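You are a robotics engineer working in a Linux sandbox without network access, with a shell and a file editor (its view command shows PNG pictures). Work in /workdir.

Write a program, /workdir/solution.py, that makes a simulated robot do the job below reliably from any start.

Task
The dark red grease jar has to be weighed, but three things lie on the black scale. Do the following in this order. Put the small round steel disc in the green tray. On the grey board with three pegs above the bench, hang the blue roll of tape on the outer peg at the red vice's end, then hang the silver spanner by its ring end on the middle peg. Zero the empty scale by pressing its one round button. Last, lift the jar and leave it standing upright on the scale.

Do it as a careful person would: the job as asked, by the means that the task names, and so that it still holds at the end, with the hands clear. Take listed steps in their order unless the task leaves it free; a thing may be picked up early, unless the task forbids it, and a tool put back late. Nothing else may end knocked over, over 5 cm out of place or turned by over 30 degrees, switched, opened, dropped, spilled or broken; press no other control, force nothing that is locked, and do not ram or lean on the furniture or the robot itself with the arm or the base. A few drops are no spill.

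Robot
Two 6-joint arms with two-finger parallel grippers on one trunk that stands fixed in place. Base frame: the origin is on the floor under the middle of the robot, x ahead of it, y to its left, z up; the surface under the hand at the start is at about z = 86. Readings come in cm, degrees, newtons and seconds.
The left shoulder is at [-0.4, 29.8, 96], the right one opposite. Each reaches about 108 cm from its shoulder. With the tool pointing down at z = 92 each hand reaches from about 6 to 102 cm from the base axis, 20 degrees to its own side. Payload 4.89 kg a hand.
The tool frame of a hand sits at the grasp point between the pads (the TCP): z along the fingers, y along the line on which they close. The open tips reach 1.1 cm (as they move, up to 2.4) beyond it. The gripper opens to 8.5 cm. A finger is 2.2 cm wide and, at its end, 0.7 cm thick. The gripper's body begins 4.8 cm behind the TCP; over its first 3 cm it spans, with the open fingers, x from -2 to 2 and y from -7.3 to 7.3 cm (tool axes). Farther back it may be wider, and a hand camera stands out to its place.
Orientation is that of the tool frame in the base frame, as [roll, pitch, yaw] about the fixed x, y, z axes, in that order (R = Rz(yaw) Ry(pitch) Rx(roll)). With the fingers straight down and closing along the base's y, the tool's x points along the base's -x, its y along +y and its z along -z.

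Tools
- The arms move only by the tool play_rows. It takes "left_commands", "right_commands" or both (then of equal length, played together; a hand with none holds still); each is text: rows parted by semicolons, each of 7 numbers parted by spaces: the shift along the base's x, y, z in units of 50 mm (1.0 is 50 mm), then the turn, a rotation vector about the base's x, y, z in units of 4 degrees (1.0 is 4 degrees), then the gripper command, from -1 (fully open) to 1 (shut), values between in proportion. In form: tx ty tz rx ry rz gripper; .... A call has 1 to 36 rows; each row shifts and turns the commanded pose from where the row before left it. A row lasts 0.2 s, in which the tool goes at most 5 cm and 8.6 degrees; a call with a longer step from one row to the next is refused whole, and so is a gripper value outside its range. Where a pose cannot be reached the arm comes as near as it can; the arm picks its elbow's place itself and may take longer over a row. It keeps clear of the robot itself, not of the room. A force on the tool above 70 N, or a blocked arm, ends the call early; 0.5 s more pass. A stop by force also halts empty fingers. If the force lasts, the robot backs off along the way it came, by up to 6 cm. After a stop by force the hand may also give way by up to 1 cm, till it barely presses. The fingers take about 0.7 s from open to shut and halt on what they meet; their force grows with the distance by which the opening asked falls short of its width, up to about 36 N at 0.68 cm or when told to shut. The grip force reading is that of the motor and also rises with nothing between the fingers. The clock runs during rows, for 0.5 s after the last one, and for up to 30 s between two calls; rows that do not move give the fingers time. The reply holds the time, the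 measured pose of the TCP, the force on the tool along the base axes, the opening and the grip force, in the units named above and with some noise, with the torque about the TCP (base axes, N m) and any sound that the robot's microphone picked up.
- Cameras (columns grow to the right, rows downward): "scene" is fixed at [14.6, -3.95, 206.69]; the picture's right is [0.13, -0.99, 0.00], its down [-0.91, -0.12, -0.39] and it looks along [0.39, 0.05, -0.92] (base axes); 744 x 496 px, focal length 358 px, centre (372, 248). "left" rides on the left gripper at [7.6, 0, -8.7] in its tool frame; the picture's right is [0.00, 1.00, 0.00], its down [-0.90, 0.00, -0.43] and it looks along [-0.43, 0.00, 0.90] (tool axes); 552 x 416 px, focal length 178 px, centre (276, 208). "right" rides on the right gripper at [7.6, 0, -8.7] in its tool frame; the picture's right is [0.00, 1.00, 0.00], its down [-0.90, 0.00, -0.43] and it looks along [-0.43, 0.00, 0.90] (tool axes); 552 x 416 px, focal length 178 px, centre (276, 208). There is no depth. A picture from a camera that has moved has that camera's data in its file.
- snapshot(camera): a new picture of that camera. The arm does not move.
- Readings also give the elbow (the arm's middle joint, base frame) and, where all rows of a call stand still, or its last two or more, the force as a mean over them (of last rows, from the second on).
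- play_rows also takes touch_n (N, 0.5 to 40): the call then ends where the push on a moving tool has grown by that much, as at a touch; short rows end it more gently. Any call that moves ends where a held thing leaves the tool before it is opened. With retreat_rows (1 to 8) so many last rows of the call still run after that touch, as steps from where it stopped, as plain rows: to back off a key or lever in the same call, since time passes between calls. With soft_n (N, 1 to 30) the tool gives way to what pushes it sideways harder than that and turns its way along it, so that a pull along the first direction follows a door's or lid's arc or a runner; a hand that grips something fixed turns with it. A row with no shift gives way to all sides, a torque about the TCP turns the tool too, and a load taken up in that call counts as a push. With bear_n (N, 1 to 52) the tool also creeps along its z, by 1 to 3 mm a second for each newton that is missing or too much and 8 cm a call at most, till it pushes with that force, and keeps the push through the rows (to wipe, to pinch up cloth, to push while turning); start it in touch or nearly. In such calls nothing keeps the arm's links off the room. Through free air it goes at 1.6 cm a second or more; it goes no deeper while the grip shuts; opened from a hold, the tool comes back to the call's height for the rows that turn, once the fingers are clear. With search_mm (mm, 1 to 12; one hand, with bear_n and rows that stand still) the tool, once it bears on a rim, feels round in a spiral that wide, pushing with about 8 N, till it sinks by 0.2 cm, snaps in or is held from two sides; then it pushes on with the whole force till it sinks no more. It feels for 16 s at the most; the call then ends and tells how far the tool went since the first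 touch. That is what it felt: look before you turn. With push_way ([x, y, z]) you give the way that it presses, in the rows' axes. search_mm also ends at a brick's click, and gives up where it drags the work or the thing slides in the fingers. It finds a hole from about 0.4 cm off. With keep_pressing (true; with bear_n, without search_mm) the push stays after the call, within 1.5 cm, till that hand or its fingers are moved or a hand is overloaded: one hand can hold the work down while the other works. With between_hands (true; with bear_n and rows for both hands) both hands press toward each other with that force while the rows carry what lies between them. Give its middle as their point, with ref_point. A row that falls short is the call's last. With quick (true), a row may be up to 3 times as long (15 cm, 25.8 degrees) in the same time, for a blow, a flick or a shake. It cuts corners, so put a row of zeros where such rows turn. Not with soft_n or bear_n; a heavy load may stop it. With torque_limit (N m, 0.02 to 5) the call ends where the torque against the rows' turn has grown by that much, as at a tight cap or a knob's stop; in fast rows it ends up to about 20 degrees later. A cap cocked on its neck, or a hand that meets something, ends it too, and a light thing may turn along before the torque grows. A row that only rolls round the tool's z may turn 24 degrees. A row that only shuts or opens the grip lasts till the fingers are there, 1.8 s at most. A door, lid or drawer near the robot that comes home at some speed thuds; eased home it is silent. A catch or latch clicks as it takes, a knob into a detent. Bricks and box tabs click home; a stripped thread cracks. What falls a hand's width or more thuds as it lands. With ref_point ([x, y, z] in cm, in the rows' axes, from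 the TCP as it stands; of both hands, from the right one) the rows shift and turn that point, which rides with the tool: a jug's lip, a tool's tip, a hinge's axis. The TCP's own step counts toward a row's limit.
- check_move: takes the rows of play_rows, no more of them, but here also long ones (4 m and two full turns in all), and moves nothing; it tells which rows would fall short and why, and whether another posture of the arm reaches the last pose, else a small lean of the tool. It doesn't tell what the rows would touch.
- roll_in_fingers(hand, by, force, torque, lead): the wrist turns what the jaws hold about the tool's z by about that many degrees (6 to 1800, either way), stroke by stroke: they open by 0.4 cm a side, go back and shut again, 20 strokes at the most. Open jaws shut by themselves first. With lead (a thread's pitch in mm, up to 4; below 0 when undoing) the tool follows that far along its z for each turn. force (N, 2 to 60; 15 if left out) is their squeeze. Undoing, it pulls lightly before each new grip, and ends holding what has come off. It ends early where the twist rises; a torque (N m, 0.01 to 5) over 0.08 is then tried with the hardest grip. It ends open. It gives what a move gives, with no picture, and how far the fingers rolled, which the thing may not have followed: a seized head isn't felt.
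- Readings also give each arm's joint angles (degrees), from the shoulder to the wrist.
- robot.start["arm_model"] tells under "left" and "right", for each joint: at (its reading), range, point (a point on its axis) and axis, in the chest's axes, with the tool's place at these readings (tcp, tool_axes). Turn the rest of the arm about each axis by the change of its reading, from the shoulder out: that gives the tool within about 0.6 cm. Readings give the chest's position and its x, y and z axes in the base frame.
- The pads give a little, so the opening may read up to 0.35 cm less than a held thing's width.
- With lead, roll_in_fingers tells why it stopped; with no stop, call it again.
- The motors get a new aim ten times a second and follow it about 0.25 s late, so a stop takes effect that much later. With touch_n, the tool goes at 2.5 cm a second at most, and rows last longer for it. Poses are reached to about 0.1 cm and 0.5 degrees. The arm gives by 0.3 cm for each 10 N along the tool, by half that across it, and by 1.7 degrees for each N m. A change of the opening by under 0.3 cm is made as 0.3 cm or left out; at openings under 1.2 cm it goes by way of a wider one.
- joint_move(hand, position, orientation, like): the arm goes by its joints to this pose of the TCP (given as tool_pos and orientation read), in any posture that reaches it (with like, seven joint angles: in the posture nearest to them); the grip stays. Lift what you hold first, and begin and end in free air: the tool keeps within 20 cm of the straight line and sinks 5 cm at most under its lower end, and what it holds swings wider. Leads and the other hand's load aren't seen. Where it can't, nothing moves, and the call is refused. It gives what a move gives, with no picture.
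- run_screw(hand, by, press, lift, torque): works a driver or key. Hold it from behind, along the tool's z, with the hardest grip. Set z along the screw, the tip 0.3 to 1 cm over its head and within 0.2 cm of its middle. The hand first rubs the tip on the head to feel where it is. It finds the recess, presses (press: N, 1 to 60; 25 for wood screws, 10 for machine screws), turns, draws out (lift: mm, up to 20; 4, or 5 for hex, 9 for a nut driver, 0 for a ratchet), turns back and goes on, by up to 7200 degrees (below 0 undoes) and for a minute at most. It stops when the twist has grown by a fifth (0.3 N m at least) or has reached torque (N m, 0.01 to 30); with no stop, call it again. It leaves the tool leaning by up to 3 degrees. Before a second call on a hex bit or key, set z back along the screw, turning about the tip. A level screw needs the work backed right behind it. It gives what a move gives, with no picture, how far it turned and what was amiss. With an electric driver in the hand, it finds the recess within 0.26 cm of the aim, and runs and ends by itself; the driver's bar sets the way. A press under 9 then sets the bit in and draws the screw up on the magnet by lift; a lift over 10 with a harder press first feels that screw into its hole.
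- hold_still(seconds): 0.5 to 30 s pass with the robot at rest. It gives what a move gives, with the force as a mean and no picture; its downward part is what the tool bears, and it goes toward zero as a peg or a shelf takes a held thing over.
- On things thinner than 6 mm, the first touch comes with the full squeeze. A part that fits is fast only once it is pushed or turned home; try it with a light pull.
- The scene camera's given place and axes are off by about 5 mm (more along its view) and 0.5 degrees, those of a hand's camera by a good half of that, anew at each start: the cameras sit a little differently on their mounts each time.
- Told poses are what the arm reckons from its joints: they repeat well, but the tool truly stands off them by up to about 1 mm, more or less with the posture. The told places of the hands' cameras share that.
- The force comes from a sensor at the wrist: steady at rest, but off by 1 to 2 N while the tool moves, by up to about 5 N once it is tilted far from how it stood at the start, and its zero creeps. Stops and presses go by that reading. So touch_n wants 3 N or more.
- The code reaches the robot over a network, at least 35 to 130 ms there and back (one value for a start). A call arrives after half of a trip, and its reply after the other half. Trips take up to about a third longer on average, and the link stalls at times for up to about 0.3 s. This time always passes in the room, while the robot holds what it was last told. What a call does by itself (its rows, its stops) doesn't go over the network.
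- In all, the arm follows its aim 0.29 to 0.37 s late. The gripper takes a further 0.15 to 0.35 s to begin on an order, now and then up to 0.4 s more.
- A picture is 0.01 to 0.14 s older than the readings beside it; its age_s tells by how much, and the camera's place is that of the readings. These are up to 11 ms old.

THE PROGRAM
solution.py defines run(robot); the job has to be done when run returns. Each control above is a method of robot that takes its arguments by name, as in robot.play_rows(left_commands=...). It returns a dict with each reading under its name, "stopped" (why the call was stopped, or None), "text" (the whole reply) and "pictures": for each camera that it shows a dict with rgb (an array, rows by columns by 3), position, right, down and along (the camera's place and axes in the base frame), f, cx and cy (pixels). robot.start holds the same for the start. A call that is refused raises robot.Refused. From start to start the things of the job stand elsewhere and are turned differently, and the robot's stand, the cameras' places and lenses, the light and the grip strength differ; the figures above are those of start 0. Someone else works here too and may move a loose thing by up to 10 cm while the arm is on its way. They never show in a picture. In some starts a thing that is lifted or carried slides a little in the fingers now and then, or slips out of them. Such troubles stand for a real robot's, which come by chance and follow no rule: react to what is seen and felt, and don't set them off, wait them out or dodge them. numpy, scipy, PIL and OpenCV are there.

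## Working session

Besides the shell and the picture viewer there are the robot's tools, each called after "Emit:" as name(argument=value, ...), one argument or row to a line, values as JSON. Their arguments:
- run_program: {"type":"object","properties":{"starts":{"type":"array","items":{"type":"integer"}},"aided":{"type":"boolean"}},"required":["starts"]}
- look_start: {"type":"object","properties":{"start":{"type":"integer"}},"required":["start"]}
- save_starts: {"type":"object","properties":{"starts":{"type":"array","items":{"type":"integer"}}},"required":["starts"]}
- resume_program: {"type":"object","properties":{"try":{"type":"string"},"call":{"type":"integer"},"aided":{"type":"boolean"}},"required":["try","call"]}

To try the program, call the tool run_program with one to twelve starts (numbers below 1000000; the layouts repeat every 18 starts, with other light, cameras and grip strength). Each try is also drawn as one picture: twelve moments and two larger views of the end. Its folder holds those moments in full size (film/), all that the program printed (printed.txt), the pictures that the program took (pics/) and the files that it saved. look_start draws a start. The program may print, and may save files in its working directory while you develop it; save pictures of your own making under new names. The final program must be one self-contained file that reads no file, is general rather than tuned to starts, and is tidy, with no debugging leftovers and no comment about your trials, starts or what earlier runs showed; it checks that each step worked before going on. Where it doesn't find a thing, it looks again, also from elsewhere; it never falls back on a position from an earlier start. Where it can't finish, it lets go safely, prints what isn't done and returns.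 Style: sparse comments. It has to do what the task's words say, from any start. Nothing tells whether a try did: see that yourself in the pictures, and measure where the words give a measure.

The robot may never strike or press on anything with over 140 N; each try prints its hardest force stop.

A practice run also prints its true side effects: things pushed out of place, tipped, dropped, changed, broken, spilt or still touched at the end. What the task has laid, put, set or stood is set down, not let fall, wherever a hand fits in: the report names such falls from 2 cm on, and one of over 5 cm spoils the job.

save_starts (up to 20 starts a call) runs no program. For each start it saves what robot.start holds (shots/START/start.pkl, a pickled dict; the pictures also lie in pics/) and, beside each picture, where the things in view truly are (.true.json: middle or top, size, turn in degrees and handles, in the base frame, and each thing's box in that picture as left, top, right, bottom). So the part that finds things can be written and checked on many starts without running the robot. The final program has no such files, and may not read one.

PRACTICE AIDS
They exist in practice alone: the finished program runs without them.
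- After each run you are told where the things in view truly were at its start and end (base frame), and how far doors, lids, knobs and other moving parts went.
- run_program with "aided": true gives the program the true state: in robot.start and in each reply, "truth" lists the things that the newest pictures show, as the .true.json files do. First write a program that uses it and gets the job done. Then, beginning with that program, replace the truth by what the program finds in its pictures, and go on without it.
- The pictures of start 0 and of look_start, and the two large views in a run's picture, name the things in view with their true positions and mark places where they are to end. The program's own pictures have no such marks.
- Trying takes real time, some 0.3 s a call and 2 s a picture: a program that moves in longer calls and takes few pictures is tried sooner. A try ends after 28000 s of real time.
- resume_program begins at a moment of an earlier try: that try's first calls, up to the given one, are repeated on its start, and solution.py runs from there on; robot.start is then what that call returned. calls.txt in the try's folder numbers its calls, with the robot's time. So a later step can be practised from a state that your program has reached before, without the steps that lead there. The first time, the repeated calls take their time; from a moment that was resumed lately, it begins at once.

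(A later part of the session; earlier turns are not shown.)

```bash
cd /workdir; cat dev/p2_job.py
```

```text
# ---------------------------------------------------------------- the arms

class Setback(Exception):
    """Something went wrong that another try may put right."""


class Slip(Setback):
    """The held thing has left the fingers."""


class Failure(Exception):
    """The job cannot be finished."""


def wrap(degrees):
    return (degrees + 180) % 360 - 180


def tool_axes(spin, lift):
    """Pointing down with the camera toward the robot, then spun about the vertical, then raised to point ahead."""
    return Rotation.from_euler('zy', [spin, -lift], degrees=True).as_matrix() @ np.diag([-1.0, 1.0, -1.0])


def tips(opening):
    """The point between the fingertips in the tool's axes; they swing forward as they shut."""
    return UP * (np.sqrt(5.715 ** 2 - (opening / 2 - 0.5) ** 2) - 3.3)


WIDE_OPEN, WRIST = 8.5, 24.2
CAMERA = np.array([7.6, 0.0, -8.7])


class Arm:
    def __init__(self, robot, side):
        self.robot, self.side = robot, side
        self.mat = mat_colour(robot.start['pictures'][side])
        self.mirror = -1 if side == 'left' else 1
        self.foot = 6 - 42j * self.mirror
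        self.asked, self.load, self.grip, self.clicked = WIDE_OPEN, None, None, False
        self.read(robot.start)

    def read(self, reply):
        def reading(name):
            return np.array(reply[f'{self.side}_{name}'], float)

        self.position, self.force, self.opening = reading('tool_pos'), reading('ft_force'), float(reading('opening'))
        self.axes = Rotation.from_euler('xyz', reading('orientation'), degrees=True).as_matrix()
        self.clicked |= 'click' in reply.get('text', '').partition('heard:')[2]
        self.bearing, *_, roll = self.mirror * reading('joint angles')
        self.lift = np.degrees(np.arctan2(self.axes[0, 2], -self.axes[2, 2]))
        level = Rotation.from_euler('y', self.lift, degrees=True).apply(-self.axes[:, 0])
        self.spin = self.bearing - roll + wrap(np.angle(flat(level), deg=True) - self.bearing + roll)
        if self.load and ('left the tool' in (reply.get('stopped') or '') or self.opening < self.grip.width - 0.6):
            raise Slip(f'the {self.load.name} slipped out of the fingers')

    def point(self, at):
        return self.position + self.axes @ at

    def play(self, rows, **options):
        grip = 1 - 2 * self.asked / WIDE_OPEN
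        text = ';'.join(' '.join(f'{value:.5f}' for value in (*row, grip)) for row in rows)
        reply = self.robot.play_rows(**{f'{self.side}_commands': text}, **options)
        self.read(reply)
        return reply['stopped']

    def move(self, place, spin=None, lift=None, at=np.zeros(3), step=4.0, touch=None):
        """Takes the tool's point `at` straight to a place. Tells whether a touch of so many newtons ended it."""
        start = np.r_[self.point(at), self.spin, self.lift]
        goal = np.r_[place, self.spin if spin is None else spin, self.lift if lift is None else lift]
        way, angle = np.linalg.norm((goal - start)[:3]), np.linalg.norm((goal - start)[3:])
        count = 1 + int(max(way / step, angle / 7, (way + np.radians(angle) * np.linalg.norm(at)) / 4.2))
        poses = np.linspace(start, goal, count + 1)[1:]
        for first in range(0, count, 36):
            rows, position, axes = [], self.position, self.axes
            for pose in poses[first:first + 36]:
                next_axes = tool_axes(*pose[3:])
                shift = pose[:3] - next_axes @ at - position
                twist = Rotation.from_matrix(next_axes @ axes.T).as_rotvec(degrees=True)
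                shift *= min(1, 4.9 / (np.linalg.norm(shift) + 1e-9))
                twist *= min(1, 8.4 / (np.linalg.norm(twist) + 1e-9))
                rows.append(np.r_[shift / 5, twist / 4])
                position, axes = position + shift, Rotation.from_rotvec(twist, degrees=True).as_matrix() @ axes
            stopped = self.play(rows, **({'touch_n': touch} if touch else {}))
            if stopped and not touch:
                raise Setback(f'the {self.side} arm was stopped on its way')
            if stopped:
                break
        if np.abs(goal[3:] - [self.spin, self.lift]).max() < 1.5:
            self.spin, self.lift = goal[3:]
        return bool(stopped)

    def shift(self, by, **options):
        return self.move(self.position + by, **options)

    def roll(self, spin):
        count = 1 + int(abs(spin - self.spin) / 20)
        if self.play([np.r_[0, 0, 0, self.axes[:, 2] * (self.spin - spin) / count / 4]] * count):
            raise Setback(f'the {self.side} hand was stopped while turning')

    def lower(self, least, most, force=3.0, step=0.1):
        """Sinks gently till it touches. Tells whether that was after a way between the two given."""
        top = self.position
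        for _ in range(2):
            if not self.move(top - most * UP, step=step, touch=force):
                return False
            if top[2] - self.position[2] >= least:
                return True
        return False

    def set_opening(self, width):
        self.load = None
        if width != self.asked:
            self.asked = width
            self.play([np.zeros(6)])

    def rest(self, seconds):
        self.read(self.robot.hold_still(seconds=seconds))

    def view(self, picture=None):
        picture = picture or self.robot.snapshot(camera=self.side)['pictures'][self.side]
        half, tip = self.opening / 2, tips(self.opening)[2]
        pad = 1.4, [(half - 0.3, tip + 0.3), (half + 1.1, tip + 0.3), (half - 0.3, tip - 3.8), (half + 2.2, tip - 3.8)]
        links = 1.9, [(half - 0.4, tip - 3.9), (half + 2.4, tip - 3.9), (7, -6.5), (1, -5.5), (5, -9)]
        palm = 2.5, [(-4, -5.5), (4, -5.5), (-4, -9), (4, -9)]
        bodies = [np.array([(x, side * y, z) for x in (-depth, depth) for y, z in corners])
                  for depth, corners in (pad, links, palm) for side in (1, -1)]
        return View(picture, self.mat, [self.position + body @ self.axes.T for body in bodies])

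    def parts(self, opening):
        """The hand and its load as rows of x, y, z in the tool's axes, a radius, and the reach below that point."""
        half, tip = opening / 2, tips(opening)[2]
        parts = [(0, 0, -9, 4.2, 4.2), (0, 0, -15, 4.5, 4.5), (0, 0, -24, 7, 7),
                 (8.2, 0, -9.5, 2, 2), (-4.5, 0, -9.5, 1.5, 1.5)]
        for side in (1, -1):
            parts += [(x, side * (half + 0.4), tip, 0.45, 0) for x in (-0.7, 0, 0.7)]
            parts += [(0, side * (half + 1.2), tip - 4.5, 1.6, 1.6), (0, side * 5.3, -6.3, 2, 1.5)]
        if self.load:
            parts += [(x - self.grip.offset, 0, tip + self.grip.height, self.load.radius, 0) for x in self.load.spine]
        return np.array(parts)

    def spare_reach(self, position, axes):
        """How much farther the upper arm and the forearm could stretch, in their upright plane."""
        wrist = position - WRIST * axes[:, 2]
        span = flat(wrist) - self.foot
        out = np.sqrt(max(abs(span) ** 2 - 13.35 ** 2, 0))
        pointing = (flat(axes[:, 2]) * (out + 13.35j * self.mirror) / span).real + 1j * axes[2, 2]
        return 81.7 - abs(out + 1j * (wrist[2] - 96) - 10j * pointing / abs(pointing))

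    def park(self):
        self.shift(UP * max(0, BENCH + 32 - self.position[2]))
        self.move(xyz(self.foot + 24, BENCH + 49), 0, 0)


# ---------------------------------------------------------------- the things

# The fingertips' height over the thing's underside, and their offset along it from its middle.
Grip = namedtuple('Grip', 'width opening height offset')


class Thing:
    def __init__(self, name, shape, pixel, yaws, score, height, radius=0.0, grip=None, spine=(0.0,)):
        self.name, self.shape, self.pixel, self.yaws, self.score = name, shape, pixel, yaws, score
        self.height, self.radius, self.grip, self.spine = height, radius, grip, np.array(spine)


SCALE = Thing('scale', SCALE_SHAPE, 0.22, range(-180, 180, 6), 0.54, PAN_HEIGHT)
TRAY = Thing('tray', TRAY_SHAPE, 0.25, range(0, 180, 8), 0.58, TRAY_RIM)
JAR = Thing('jar', JAR_SHAPE, 0.16, (0,), 0.52, JAR_HEIGHT, JAR_RADIUS, Grip(4.0, 7.0, 13.5, 0))
DISC = Thing('disc', DISC_SHAPE, 0.19, (0,), 0.73, 1.0, 1.6, Grip(3.17, 4.8, 0.1, 0))
TAPE = Thing('tape', TAPE_SHAPE, 0.13, (0,), 0.6, 1.9, 3.1, Grip(6.1, 7.8, 0.15, 0))
SPANNER = Thing('spanner', SPANNER_SHAPE, 0.15, range(-180, 180, 3), 0.54, 0.9, 1.2, Grip(1.34, 3.2, 0, 0),
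                np.linspace(-7.5, 7.5, 11))
DEEP_GRIP = Grip(1.34, 3.2, 0.35 - PAN_HEIGHT, RING_AT - SPANNER_HOOP.lever)
NEIGHBOURS = {DISC: (TAPE, SPANNER), TAPE: (SPANNER,)}

# The way of a hoop's middle from the peg's tip, with the hoop's lift; and how far it then sinks onto the peg.
Hanging = namedtuple('Hanging', 'hoop route sink release shape below yaws score')
HANGING = {
    TAPE: Hanging(TAPE_HOOP, np.array([(-2.2, 0, -0.45, 82), (3.6, 0, -0.45, 84)]),
                  (0.9, 2.9), WIDE_OPEN, TAPE_SHAPE, 1.4, (0,), 0.35),
    SPANNER: Hanging(SPANNER_HOOP, np.array([(*(-1.5 * PEG_SLOPE), 61), (*(0.7 * PEG_SLOPE), 63), (1.35, 0, -0.9, 75),
                                             (2.0, 0, -0.95, 82), (2.8, 0, -0.95, 84)]),
                     (-0.3, 1.2), 3.5, HUNG_SPANNER_SHAPE, 7.9, range(-15, 16, 3), 0.3)}
BOARD_SPIN = 173
BOARD_VIEWS = (60, -24, 138, 60), (60, 4, 138, 60), (62, -18, 130, 80), (62, 16, 130, 80), (56, -6, 146, 70)
BOARD_AXES = np.array([[0.0, 0.0, -1.0], [0.0, 1.0, 0.0], [1.0, 0.0, 0.0]])
STANCES = [(spin, 0) for spin in range(-90, 91, 10)] + [(0, 25), (0, 38)]
WORKSPACE = grid(60, 52, 1.0)
TRIES = 12


def inside(spot, size, places, margin=0.0):
    local = (places - spot.place) / turn(spot.yaw)
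    return (abs(local.real) < size[0] / 2 + margin) & (abs(local.imag) < size[1] / 2 + margin)


def bumps(thing, spot):
    """A thing as upright cylinders: rows of x, y, radius and top."""
    if thing is SCALE:
        pieces = [(box(*PAN_SIZE, corner=1)[0][::3], 0.4, PAN_HEIGHT), (grid(0, 6, 6).ravel(), 2, PAN_HEIGHT),
                  (BUTTON_AT, 0.8, PAN_HEIGHT + 0.25)]
    elif thing is TRAY:
        pieces = [(box(*TRAY_SIZE)[0][::2], 0.25, TRAY_RIM)]
    elif thing is JAR:
        pieces = [(0j, 5.3, 11.5), (0j, 3.6, 13.5), (0j, 2.3, JAR_HEIGHT)]
    else:
        pieces = [(thing.spine, thing.radius, thing.height)]
    return np.array([(place.real, place.imag, radius, spot.base + top) for places, radius, top in pieces
                     for place in np.atleast_1d(spot.place + places * turn(spot.yaw))])


def gaps(parts, position, axes, columns):
    """The level and the upright gap between each part of a hand and each cylinder."""
    centres = position + parts[:, :3] @ axes.T
    level = abs(flat(centres)[:, None] - flat(columns)) - parts[:, 3:4] - columns[:, 2]
    return level, (centres[:, 2] - parts[:, 4])[:, None] - columns[:, 3]


# ---------------------------------------------------------------- the job

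class Job:
    def __init__(self, robot):
        self.robot = robot
        self.left, self.right = Arm(robot, 'left'), Arm(robot, 'right')
        self.scene_mat = mat_colour(robot.start['pictures']['scene'])
        self.heights = np.zeros(WORKSPACE.shape)
        self.where, self.pegs, self.front = {}, {}, np.inf
        self.setbacks, self.missed = 0, np.inf

    # ------------------------------------------------------------ knowing the room

    def survey(self):
        pictures = self.robot.start['pictures']
        views = [View(pictures['scene'], self.scene_mat)] + [arm.view(pictures[arm.side]) for arm in self.arms]
        guesses = {thing: match(views, thing.shape, 58, 52, BENCH, 0.4, thing.yaws) for thing in (SCALE, TRAY, JAR)}
        self.left.park()
        arm = self.right
        for *place, lift in BOARD_VIEWS:
            arm.move(place, BOARD_SPIN, lift)
            views.append(arm.view())
            score, pegs = find_pegs(views[-2:]) if len(views) > 4 else (0, None)
            if score > 0.4:
                break
        else:
            raise Failure('the three pegs were not found')
        red = plan(views, 'red', xyz(WORKSPACE, BENCH + 5))
        vice = [(red * np.exp(-abs(WORKSPACE - flat(peg)) / 12)).sum() for peg in pegs[::2]]
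        if max(vice) < 2 * min(vice) + 1:
            raise Failure('the red vice was not found')
        self.pegs = {SPANNER: self.measure_peg(pegs[1]), TAPE: self.measure_peg(pegs[2 * np.argmax(vice)])}
        self.front = min(peg[0] for peg in self.pegs.values())
        self.leave_board(arm)
        for y in (-24, 8):
            arm.move([self.front - 30, y, BENCH + 32], BOARD_SPIN, 25)
            views.append(arm.view())
        self.heights = carve(views, WORKSPACE)
        for thing, guess in guesses.items():
            self.note(thing, guess)

    @property
    def arms(self):
        return self.left, self.right

    def measure_peg(self, guess):
        """Seen with the hand turned as it will be for hanging, so that the camera's mounting error drops out."""
        arm, views = self.right, []
        for offset in ((-4, 6, 0), (-4, -6, 0), (-6, 4, 3), (-6, -4, -2)):
            arm.move(guess + offset, BOARD_SPIN, 62, at=CAMERA + 10.7 * UP)
            arm.rest(0.5)
            views.append(arm.view())
            if len(views) > 1:
                score, peg = fit_outline(views, peg_outline, guess, 1.4)
                if score > 0.45:
                    return fit_outline(views, peg_outline, peg, 0.4)[1]
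        raise Failure('a peg could not be made out from close by')

    def note(self, thing, spot):
        self.where[thing] = spot
        size = {SCALE: PAN_SIZE, TRAY: TRAY_SIZE, JAR: (10, 10)}.get(thing)
        if size and spot.score >= thing.score:
            self.heights[inside(spot, size, WORKSPACE, 2.5)] = 0

    def spot(self, thing, view, near, radius, yaws=None):
        def on_scale(places):
            return inside(self.where[SCALE], PAN_SIZE, places)

        surfaces = [(BENCH, None)] if thing in (SCALE, TRAY) else \
            [(BENCH + PAN_HEIGHT, on_scale), (BENCH, lambda places: ~on_scale(places))]
        return best(match([view], thing.shape, near, radius, base, thing.pixel, yaws or thing.yaws, allowed)
                    for base, allowed in surfaces)

    def still_there(self, thing, view, radius):
        """The thing where it was last seen, give or take the radius, or None."""
        last = self.where[thing]
        yaws = [last.yaw + 3 * k for k in range(-2, 3)] if len(thing.yaws) > 1 else thing.yaws
        seen = match([view], thing.shape, last.place, radius + 0.5, last.base, thing.pixel, yaws)
        return seen if seen.score >= 0.85 * thing.score and abs(seen.place - last.place) <= radius else None

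    def scene(self):
        return View(self.robot.snapshot(camera='scene')['pictures']['scene'], self.scene_mat)

    def glance(self, *views):
        """Keeps track of the jar and the tray, which stand in the hand's way."""
        for thing in (JAR, TRAY):
            seen = best(self.spot(thing, view, self.where[thing].place, 13) for view in views)
< truncated lines 309-462 >
...m.shift(xyz(way / steps, -0.15), step=0.25, touch=15):
                break
        arm.shift(3 * UP, step=1)

    def grasp(self, arm, thing, grip, stances):
        """Comes down in stages, looking at each whether the thing is still there, and shuts the fingers on it."""
        place, to_surface = self.grip_point(thing, grip), abs(grip.height) < 0.5
        spin, lift = self.stance(arm, place, grip.opening, stances, (thing,))
        arm.set_opening(grip.opening)
        at, above = tips(grip.opening if to_surface else grip.width), thing.height - grip.height + 1.0
        self.travel(arm, place + (above + 3.5) * UP, spin, lift, at)
        for leeway, height in ((1.4, above), (0.6, 0.6 * to_surface)):
            seen = self.still_there(thing, arm.view(), leeway)
            if seen is None:
                raise Setback(f'the {thing.name} does not lie as expected')
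            self.note(thing, seen)
            if thing is not JAR:
                place = self.grip_point(thing, grip)
            if thing is SPANNER:
                spin += np.clip(wrap(seen.yaw + 180 - spin), -4, 4)
            if arm.move(place + height * UP, spin, lift, at, step=0.3, touch=6):
                raise Setback(f'the hand met something over the {thing.name}')
        if to_surface:
            if not arm.lower(-0.1 - 0.03 * lift, 1.6):
                raise Setback(f'the fingers did not find the surface beside the {thing.name}')
            arm.shift(UP * (grip.height + (tips(grip.width) - at)[2]))
        arm.set_opening(0)
        if not -0.3 < arm.opening - grip.width < 0.5:
            arm.set_opening(grip.opening)
            raise Setback(f'the fingers missed the {thing.name}')
        arm.load, arm.grip = thing, grip

    def set_down(self, arm, place, surface):
        thing, grip = arm.load, arm.grip
        at = tips(grip.width)
        hover = min(arm.point(at)[2], surface + grip.height + 1.8)
        if (arm.move(xyz(place + grip.offset * turn(arm.spin + 180), hover), at=at, step=0.4, touch=8)
                or not arm.lower(-0.1, 2.7, force=5 if thing is JAR else 3)):
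            arm.shift(3 * UP, step=1)
            raise Setback(f'the {thing.name} did not come to rest where it should')
        self.where[thing] = Spot(0, place, arm.spin + 180 if thing is SPANNER else 0, surface)
        arm.set_opening(grip.opening - 0.3)
        arm.shift((9 if thing is DISC else 5.5) * UP, step=2)

    def put_back(self, arm):
        """Sets the held thing down where it came from."""
        thing, grip = arm.load, arm.grip
        place, spot = self.grip_point(thing, grip), self.where[thing]
        stance = self.stance(arm, place, grip.opening, self.stances(arm, thing), (thing,))
        self.travel(arm, place + 4 * UP, *stance, tips(grip.width))
        self.set_down(arm, spot.place, spot.base)

    def take_spanner_deep(self, arm):
        """Slides its ring end out over the scale's edge, where the fingers can reach well past the thin shaft."""
        scale, columns = self.where[SCALE], self.columns((SCALE, SPANNER))
        ledges = [(along + side * 1j * PAN_SIZE[1] / 2, side * 90) for side in (1, -1) for along in np.arange(-3, 7.1)]
        ledges += [(PAN_SIZE[0] / 2 + 1j * along, 0) for along in np.arange(-5, 5.1)]
        ledges = [(scale.place + (edge - 1.45 * turn(yaw)) * turn(scale.yaw), scale.yaw + yaw) for edge, yaw in ledges]

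        def cost(ledge):
            place, spin = ledge[0], self.ring_spin(arm, ledge[1])
            grips = xyz(place, BENCH + PAN_HEIGHT), xyz(place + DEEP_GRIP.offset * turn(ledge[1]), BENCH + 0.5)
            return (sum(self.crowding(arm, grip, spin, 0, DEEP_GRIP.opening, columns) for grip in grips)
                    + 0.1 * abs(place - self.where[SPANNER].place) + 0.01 * abs(spin - arm.spin)
                    + abs(wrap(ledge[1] + 180 - spin)))

        place, yaw = min(ledges, key=cost)
        on_pan = self.where[SPANNER].base > BENCH
        arm.shift((0.4 if on_pan else 3) * UP, step=1)
        self.travel(arm, xyz(place, BENCH + PAN_HEIGHT + (0.4 if on_pan else 1.8)), self.ring_spin(arm, yaw), 0,
                    tips(SPANNER.grip.width), (SCALE,) * on_pan)
        self.set_down(arm, place, BENCH + PAN_HEIGHT)
        self.grasp(arm, SPANNER, DEEP_GRIP, self.stances(arm, SPANNER))
        arm.shift(3 * UP, step=1)
        middle = scale.place + PAN_MIDDLE * turn(scale.yaw) + DEEP_GRIP.offset * turn(yaw) / 2
        self.travel(arm, xyz(middle, arm.position[2]), arm.spin, arm.lift, np.zeros(3), (SCALE,))

    def recover(self, setback):
        """Leaves the hands empty and free."""
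        for arm in self.arms:
            if arm.load and not isinstance(setback, Slip):
                with contextlib.suppress(Setback):
                    self.put_back(arm)
            if arm.load:
                self.where[arm.load] = Spot(0, flat(arm.point(tips(0))), 0, BENCH)
                arm.set_opening(arm.grip.opening)
            if arm.lift < 45 and arm.position[2] < BENCH + 25:
                arm.shift(5 * UP, step=1.5)

    def persist(self, step):
        for self.setbacks in range(TRIES):
            try:
                return step()
            except Setback as setback:
                print(f'Trying again: {setback}.')
                self.recover(setback)
        raise Failure(f'it went wrong {TRIES} times')

    # ------------------------------------------------------------ the steps

    def store_disc(self):
        arm, floor = self.right, BENCH + TRAY_FLOOR
        if self.where[SCALE].score < SCALE.score or not self.setbacks:
            self.find(arm, SCALE)
        if self.setbacks > 3 and self.disc_in_tray(arm):
            return
        self.pick(arm, DISC)
        arm.shift(3 * UP, step=1)
        for _ in range(3):
            place = xyz(self.where[TRAY].place, floor)
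            stance = self.stance(arm, place, DISC.grip.opening, STANCES, (DISC,))
            self.travel(arm, place + 9 * UP, *stance, tips(DISC.grip.width))
            tray = self.still_there(TRAY, arm.view(), 2.0)
            if tray:
                break
            self.find(arm, TRAY)
        else:
            raise Setback('the tray does not stay in place')
        self.note(TRAY, tray)
        self.set_down(arm, tray.place, floor)
        view = arm.view()
        if not (self.still_there(TRAY, view, 1.5) and self.still_there(DISC, view, 1.5)) and not self.disc_in_tray(arm):
            raise Setback('the disc is not in the tray')

    def disc_in_tray(self, arm):
        self.find(arm, TRAY)
        self.find(arm, DISC)
        return inside(self.where[TRAY], TRAY_SIZE, self.where[DISC].place, -1)

    def hang(self, thing):
        arm, peg, way = self.right, self.pegs[thing], HANGING[thing]
        self.pick(arm, thing)
        if thing is SPANNER:
            self.take_spanner_deep(arm)
        else:
            arm.shift(3 * UP, step=1)
        hold = Hold(0, tips(arm.grip.width) + [way.hoop.lever, 0, arm.grip.height - thing.height / 2], 0)
        sweep = [(*arm.position, spin, arm.lift) for spin in np.linspace(arm.spin, BOARD_SPIN, 25)]
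        rise = self.rise_needed(arm, sweep, np.zeros(3), ())
        if rise > 0.3:
            arm.shift(rise * UP, step=2.5)
        arm.roll(BOARD_SPIN)
        arm.shift(UP * max(0, BENCH + 27 - arm.position[2]), step=3.5)
        self.leave_board(arm)
        try:
            for _ in range(4):
                hold = self.aim(arm, way, peg, hold)
                if self.thread(arm, way, peg, hold):
                    break
            else:
                raise Setback(f'the {thing.name} would not go on its peg')
        except Slip as slip:
            if arm.point(hold.middle)[0] < peg[0] - 1:
                raise
            print(f'At the peg {slip}.')
        arm.set_opening(way.release)
        arm.shift([-10, 0, -2 * (thing is SPANNER)], step=2)
        self.where[thing] = Spot(0, flat(peg) - 6, 0, BENCH)
        if not any(self.hangs(arm, thing, side) for side in (0, 5, -5)):
            raise Setback(f'the {thing.name} does not hang on its peg')
        del self.where[thing]

    def in_hand(self, arm):
        return arm.view().within(arm.position, arm.axes)

    def carry_hoop(self, arm, hold, pose, **options):
        """Takes the hoop to a pose, with the hand raised further where the arm would fall short."""
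        for lift in np.arange(min(pose[3] - hold.pivot, 86), 86.1):
            axes = tool_axes(BOARD_SPIN, lift)
            if arm.spare_reach(pose[:3] - axes @ hold.middle, axes) > 0.25:
                break
        return arm.move(pose[:3], BOARD_SPIN, lift, hold.middle, **options)

    def aim(self, arm, way, peg, hold):
        """Measures the hoop against the bare board, then again right before the peg's tip."""
        start = np.r_[peg, 0] + way.route[0]
        self.carry_hoop(arm, hold, start + [-1.5, -4, 0, 0], step=3.2)
        hold = track_hoop(self.in_hand(arm), way.hoop, hold, 20, 1.2)
        for _ in range(4):
            if hold.score < 0.42 or abs(hold.pivot) > 26:
                raise Setback('it sits badly in the fingers')
            self.carry_hoop(arm, hold, start, step=1.5)
            last, hold = hold, track_hoop(self.in_hand(arm), way.hoop, hold, 8, 0.6)
            if hold.score >= 0.42 and abs(flat(hold.middle - last.middle)) < 0.2:
                return hold
        raise Setback('it keeps sliding in the fingers')

    def thread(self, arm, way, peg, hold):
        """Follows the peg, yielding to what pushes sideways, and lets it take the weight; or backs out again."""
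        def seated():
            return fit_hoop(self.in_hand(arm), way.hoop, hold.middle, hold.pivot, 0.3).score > 0.33

        route = np.r_[peg, 0] + way.route
        poses = np.vstack([np.linspace(a, b, 2 + int(np.linalg.norm((b - a)[:3]) / 0.7))[1:]
                           for a, b in zip(route, route[1:])])
        self.carry_hoop(arm, hold, route[0])
        free, give, passed = arm.force, np.zeros(4), [route[0]]
        for pose in poses:
            passed.append(pose + give)
            stopped = self.carry_hoop(arm, hold, passed[-1], step=0.2, touch=12)
            push = arm.force - free
            if stopped or push[0] < -7:
                break
            if np.hypot(*push[1:]) > 2.5:
                give[1:3] += np.clip(0.025 * push[1:], -0.2, 0.2)
        else:
            if seated() and arm.lower(*way.sink, step=0.08):
                return True
        for pose in passed[::-1]:
            self.carry_hoop(arm, hold, pose, step=0.4, touch=15)
        return False

    def hangs(self, arm, thing, side):
        peg, way = self.pegs[thing], HANGING[thing]
        if side:
            arm.move(peg + [-11, side, -5], BOARD_SPIN, 80)
        view = arm.view().within(peg + [0, 0, PEG_BEND[2]], BOARD_AXES)
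        return any(match([view], way.shape, -way.below, 2.5, -depth, 0.12, way.yaws).score > way.score
                   for depth in (4.5, 3, 6))

    def shows_zero(self, view):
        width = text_width(view, self.where[SCALE])
        return width is not None and width < 3.4

    def zero_scale(self):
        arm, top = self.right, BENCH + PAN_HEIGHT
        view = self.find(arm, SCALE)
        self.glance(view, self.scene())
        scale = self.where[SCALE]
        if not self.shows_zero(view):
            for thing in (DISC, TAPE, SPANNER, JAR):
                seen = self.spot(thing, view, scale.place, 13)
                if seen.score >= thing.score and seen.base > BENCH:
                    raise Failure(f'the {thing.name} is on the scale')
        place = scale.place + BUTTON_AT * turn(scale.yaw)
        arm.set_opening(0)
        self.travel(arm, xyz(place, top + 6), *self.stance(arm, xyz(place, top + 0.4), 0, STANCES), tips(0))
        button = match([arm.view()], BUTTON_SHAPE, place, 1.6, top, 0.08, (scale.yaw,))
        if button.score < 0.55:
            raise Setback('the button is not where it should be')
        arm.clicked = False
        for force in (10, 16, 22, 32):
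            if (arm.move(xyz(button.place, top + 1.0), at=tips(0), step=0.4, touch=6)
                    or not arm.lower(0.6, 2.8, force=force, step=0.08)):
                raise Setback('the button was not felt')
            arm.shift((5 if arm.clicked else 1.5) * UP, step=1)
            if arm.clicked:
                break
        else:
            raise Setback('the button did not click')
        arm.rest(2.5)
        if not (self.shows_zero(arm.view()) or self.shows_zero(self.find(arm, SCALE))):
            raise Setback('the scale does not show zero')

    def weigh_jar(self):
        def spare(arm):
            return min(arm.spare_reach(xyz(self.where[thing].place, BENCH + 24), tool_axes(0, 0))
                       for thing in (JAR, SCALE))

        self.glance(self.scene())
        arm, other = self.right, self.left
        if spare(self.right) < min(4, spare(self.left)):
            arm, other = other, arm
        if other.position[2] < BENCH + 45:
            other.park()
        self.pick(arm, JAR)
        arm.shift(3.6 * UP, step=1)
        scale, top = self.where[SCALE], BENCH + PAN_HEIGHT
        seen = self.spot(SCALE, arm.view(), scale.place, 12, [scale.yaw + 5 * k for k in range(-6, 7)])
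        if seen.score >= SCALE.score and abs(seen.place - scale.place) > 1.5:
            scale = seen
            self.note(SCALE, seen)
        place = scale.place + PAN_MIDDLE * turn(scale.yaw)
        cap = xyz(place, top + JAR.grip.height)
        stance = self.stance(arm, cap, JAR.grip.width, [(arm.spin, 0), (0, 0)], (JAR, SCALE))
        self.travel(arm, cap + 1.8 * UP, *stance, tips(JAR.grip.width))
        self.set_down(arm, place, top)
        view = self.find(arm, JAR)
        if abs(self.where[JAR].place - place) > 2.5 or self.shows_zero(view):
            raise Setback('the jar does not stand on the pan')

    def withdraw(self):
        for arm in self.arms:
            if arm.lift > 45:
                self.leave_board(arm)
            if arm.position[2] < BENCH + 45 or arm.lift > 45:
                arm.park()


def run(robot):
    job = Job(robot)
    steps = [('put the disc in the tray', job.store_disc),
             ('hang the tape on the outer peg', lambda: job.hang(TAPE)),
             ('hang the spanner on the middle peg', lambda: job.hang(SPANNER)),
             ('zero the scale', job.zero_scale),
             ('stand the jar on the scale', job.weigh_jar)]
    try:
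        job.survey()
        while steps:
            job.persist(steps[0][1])
            del steps[0]
    except (Failure, Setback, robot.Refused) as error:
        print(f'Giving up: {error}. Not done: {"; ".join(name for name, _ in steps)}.')
        with contextlib.suppress(Setback, robot.Refused):
            job.recover(error)
    with contextlib.suppress(Setback, robot.Refused):
        job.withdraw()
    if not steps:
        print('Done.')
```

```bash
cd /workdir; cat dev/x_a.py dev/x_resume.py dev/build.sh; wc -l dev/p1_vision.py; ls; ls tries 2>/dev/null | tail
```

```text
def _truth(robot, name='spanner'):
    t = [t for t in robot._r.snapshot(camera='right').get('truth', []) + robot._r.snapshot(camera='scene').get('truth', []) if t['name'] == name]
    return (t[0].get('centre', t[0].get('middle')), t[0].get('yaw')) if t else None
def _prep(robot):
    global find_pegs
    find_pegs = lambda views: (1, np.array([[93.7, -12, 133], [93.7, 4, 133], [93.7, 20, 133]]))
    Job.measure_peg = lambda self, guess: guess
    job = _setup(robot); job.find(job.right, SCALE)
    return job
def run(robot):
    job = _prep(robot); arm = job.right; rng = np.random.default_rng(SEED)
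    def step():
        job.pick(arm, SPANNER); job.take_spanner_deep(arm)
    job.persist(step)
    for k in range(14):
        scale = job.where[SCALE]; side = rng.choice([-1, 1, 0])
        out = rng.uniform(-0.8, 2.5)
        local = (rng.uniform(-2, 8) + 1j * side * (8.15 + out)) if side else (10.75 + out + 1j * rng.uniform(-5, 5))
        mid = scale.place + local * turn(scale.yaw); spin = rng.uniform(-140, 170)
        try:
            arm.roll(spin)
            arm.move(xyz(mid + DEEP_GRIP.offset * turn(spin + 180), arm.position[2] + 0.3))
        except Slip: pass
        arm.set_opening(3.2); job.where[SPANNER] = Spot(0, flat(arm.position), 0, BENCH); arm.shift(5 * UP)
        print('==', k, 'call', _N[0], 'out %.1f side %d' % (out, side), _truth(job.robot))
        try: job.persist(step)
        except Failure as e:
            print('FAILED', e, _truth(job.robot)); break
SEED = 1


def _fresh(robot):
    r = dict(robot._r.hold_still(seconds=0.5))
    r['pictures'] = {c: robot._r.snapshot(camera=c)['pictures'][c] for c in ('scene', 'left', 'right')}
    robot.start = r
    return Job(robot)
def _setup(robot):
    global _LOG
    _LOG = open('log.txt', 'w'); robot = _Proxy(robot)
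    job = _fresh(robot); job.right.asked = 8.4; job.right.set_opening(8.5)
    job.right.shift(UP * max(0, 125 - job.right.position[2])); job.right.move([33.5, -19.5, 139.3], 0, 0)
    _J.clear(); job = _fresh(robot); job.survey()
    return job
cd /workdir/dev; cat p1_vision.py p2_job.py $@ > ../solution.py; python -m py_compile ../solution.py
372 dev/p1_vision.py
__pycache__
dev
pics
runs
shots
solution.py
start0
```

```bash
cd /workdir; sed -n 305,468p dev/p2_job.py
```

```text
        """Keeps track of the jar and the tray, which stand in the hand's way."""
        for thing in (JAR, TRAY):
            seen = best(self.spot(thing, view, self.where[thing].place, 13) for view in views)
            if seen.score >= thing.score and abs(seen.place - self.where[thing].place) > 2.5:
                self.note(thing, seen)

    def search_places(self, thing):
        last = self.where.get(thing, self.where[SCALE]).place
        yield last
        views = [self.scene()]
        hint = best(match(views, thing.shape, 58, 52, base, 0.3, thing.yaws) for base in (BENCH, BENCH + PAN_HEIGHT))
        if hint.score >= 0.8 * thing.score:
            yield hint.place
        stations = [x + 1j * y for x in np.linspace(28, self.front - 6, 5) for y in (-32, -12, 8, 28)]
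        yield from sorted(stations, key=lambda place: abs(place - last))

    def find(self, arm, thing):
        """Looks from straight above where the thing was, then farther and farther off."""
        distance = {SCALE: 32, JAR: 37}.get(thing, 26)
        for place in self.search_places(thing):
            needed = thing.score
            for _ in range(3):
                view = self.look(arm, place, distance)
                seen = self.spot(thing, view, place, 15)
                centred, place = abs(seen.place - place) < (2 if thing is JAR else 6), seen.place
                if centred and seen.score >= needed:
                    self.note(thing, seen)
                    return view
                if centred or seen.score < 0.75 * thing.score:
                    break
                needed = thing.score * (0.88 if seen.score >= thing.score else 1)
        raise Failure(f'the {thing.name} was not found')

    # ------------------------------------------------------------ getting about

    def columns(self, skip=()):
        solid = ndimage.binary_opening(self.heights > 0, np.ones((3, 3)))
        tops = ndimage.grey_dilation(self.heights * solid, 3)[::2, ::2]
        fixed = np.c_[xyz(WORKSPACE[::2, ::2][tops > 0], 1.5), BENCH + tops[tops > 0]]
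        return np.vstack([fixed] + [bumps(thing, spot) for thing, spot in self.where.items() if thing not in skip])

    def spare(self, arm, position, axes):
        """Below zero where the arm falls short, or its wrist could rise into the pegs."""
        return min(arm.spare_reach(position, axes) - 1, self.front - 9 - (position - WRIST * axes[:, 2])[0])

    def crowding(self, arm, place, spin, lift, opening, columns):
        """How little room the hand has with its fingertips at a place."""
        axes = tool_axes(spin, lift)
        position = place - axes @ tips(opening)
        taller = columns[columns[:, 3] > place[2] - 0.05]
        room = np.maximum(*gaps(arm.parts(opening), position, axes, taller)).min(1, initial=1.5)
        return ((1.5 - room) ** 2).sum() + 1e3 * max(0, -self.spare(arm, position + 5 * UP, axes))

    def stance(self, arm, place, opening, options, skip=()):
        """Of the given spins and lifts, the one that leaves the hand most room."""
        columns = self.columns(skip)
        return min(options, key=lambda option: self.crowding(arm, place, *option, opening, columns)
                   + 0.002 * abs(option[0]) + 0.6 * option[1])

    def rise_needed(self, arm, poses, at, skip):
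        columns, parts, rise = self.columns((arm.load, *skip)), arm.parts(arm.opening), 0.0
        for *place, spin, lift in poses:
            axes = tool_axes(spin, lift)
            level, upright = gaps(parts, place - axes @ at, axes, columns)
            rise = max(rise, (1.3 - upright)[level < 1.3].max(initial=0))
        return rise

    def leave_board(self, arm):
        if arm.position[0] > self.front - 16:
            arm.shift([self.front - 16 - arm.position[0], 0, 0])

    def travel(self, arm, place, spin, lift, at, skip=()):
        """Up, across and down, no higher than what stands on the way asks for."""
        goal = np.r_[place, spin, lift]
        if arm.lift > 45:
            self.leave_board(arm)
            height = BENCH + 28 - (tool_axes(spin, lift) @ (tips(0) - at))[2]
            arm.move([min(place[0], self.front - 22), place[1], height], spin, lift, at)
        start = np.r_[arm.point(at), arm.spin, arm.lift]
        poses = np.linspace(start, goal, 25)
        poses[:, 2] = max(start[2], goal[2])
        poses[:, 2] += self.rise_needed(arm, poses, at, skip)
        if poses[0, 2] > start[2] + 0.3:
            arm.move(poses[0, :3], at=at, step=2)
        arm.move(poses[-1, :3], spin, lift, at, step=2.5 if arm.load else 4)
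        tight = self.rise_needed(arm, [goal], at, skip) > 1.3
        if poses[-1, 2] > goal[2] + 0.3 and arm.move(place, spin, lift, at, *((0.5, 8) if tight else (2.5,))):
            raise Setback('the hand met something on its way down')

    def look(self, arm, place, distance):
        at, target = CAMERA + distance * UP, xyz(place, BENCH)

        def pose(spin, lift):
            return target + UP * self.rise_needed(arm, [(*target, spin, lift)], at, ())

        def shortfall(option):
            axes = tool_axes(*option)
            return max(0, -self.spare(arm, pose(*option) - axes @ at, axes))

        spin, lift = min([(0, 0), (0, 15), (0, 25), (0, 38)], key=shortfall)
        self.travel(arm, pose(spin, lift), spin, lift, at)
        return arm.view()

    # ------------------------------------------------------------ picking up and setting down

    def grip_point(self, thing, grip):
        spot = self.where[thing]
        return xyz(spot.place + grip.offset * turn(spot.yaw), spot.base + grip.height)

    def ring_spin(self, arm, yaw):
        """With the spanner's ring under the camera, within the wrist's range."""
        return arm.bearing + np.clip(wrap(yaw + 180 - arm.bearing), -170, 170)

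    def stances(self, arm, thing):
        if thing is SPANNER:
            return [(self.ring_spin(arm, self.where[thing].yaw), lift) for lift in (0, 15, 25)]
        return STANCES

    def pick(self, arm, thing):
        view = self.find(arm, thing)
        if thing is not JAR and abs(self.where[thing].place - self.missed) < 1.2:
            self.drag_clear(arm, thing)
            view = self.find(arm, thing)
        self.glance(view, self.scene())
        for neighbour in NEIGHBOURS.get(thing, ()):
            seen = self.spot(neighbour, view, self.where[SCALE].place, 13)
            if seen.score >= neighbour.score:
                self.note(neighbour, seen)
        spot, grip, stances = self.where[thing], thing.grip, self.stances(arm, thing)
        if thing is JAR:
            lean = spot.place - match([view], BELLY_SHAPE, spot.place, 2.5, spot.base, JAR.pixel).place
            if abs(lean) > 0.45:
                # With one side up on an edge, the jar's cap stands higher and is taken across the lean.
                grip = grip._replace(height=grip.height + min(abs(lean), 1.1))
                stances = [(np.angle(lean ** 2, deg=True) / 2, 0)]
        self.missed = spot.place
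        self.grasp(arm, thing, grip, stances)
        self.missed = np.inf

    def drag_clear(self, arm, thing):
        """Slides a flat thing, under the shut fingertips, to where it lies level and the fingers have room."""
        spot, scale, columns = self.where[thing], self.where[SCALE], self.columns((thing,))
        spine = spot.place + thing.spine * turn(spot.yaw)
        over_pan = inside(scale, PAN_SIZE, spine).any()
        stance = self.stance(arm, xyz(spot.place, spot.base + thing.height), 0, self.stances(arm, thing), (thing,))

        def cost(way):
            surface = BENCH + PAN_HEIGHT * (over_pan and inside(scale, PAN_SIZE, spot.place + way, -1.8))
            return 0.5 * abs(way) + np.mean([self.crowding(arm, place, *stance, thing.grip.opening, columns)
                                             for place in xyz(spine + way, surface + 0.1)])

        way = min(np.outer((3, 6), turn(np.arange(0, 360, 30))).ravel(), key=cost)
        steps = round(abs(way))
        arm.set_opening(0)
        self.travel(arm, xyz(spot.place, spot.base + 3.5), *stance, tips(0))
        for _ in range(steps):
            if not arm.lower(-0.3, 4, force=4) or arm.shift(xyz(way / steps, -0.15), step=0.25, touch=15):
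                break
        arm.shift(3 * UP, step=1)

    def grasp(self, arm, thing, grip, stances):
        """Comes down in stages, looking at each whether the thing is still there, and shuts the fingers on it."""
        place, to_surface = self.grip_point(thing, grip), abs(grip.height) < 0.5
        spin, lift = self.stance(arm, place, grip.opening, stances, (thing,))
```

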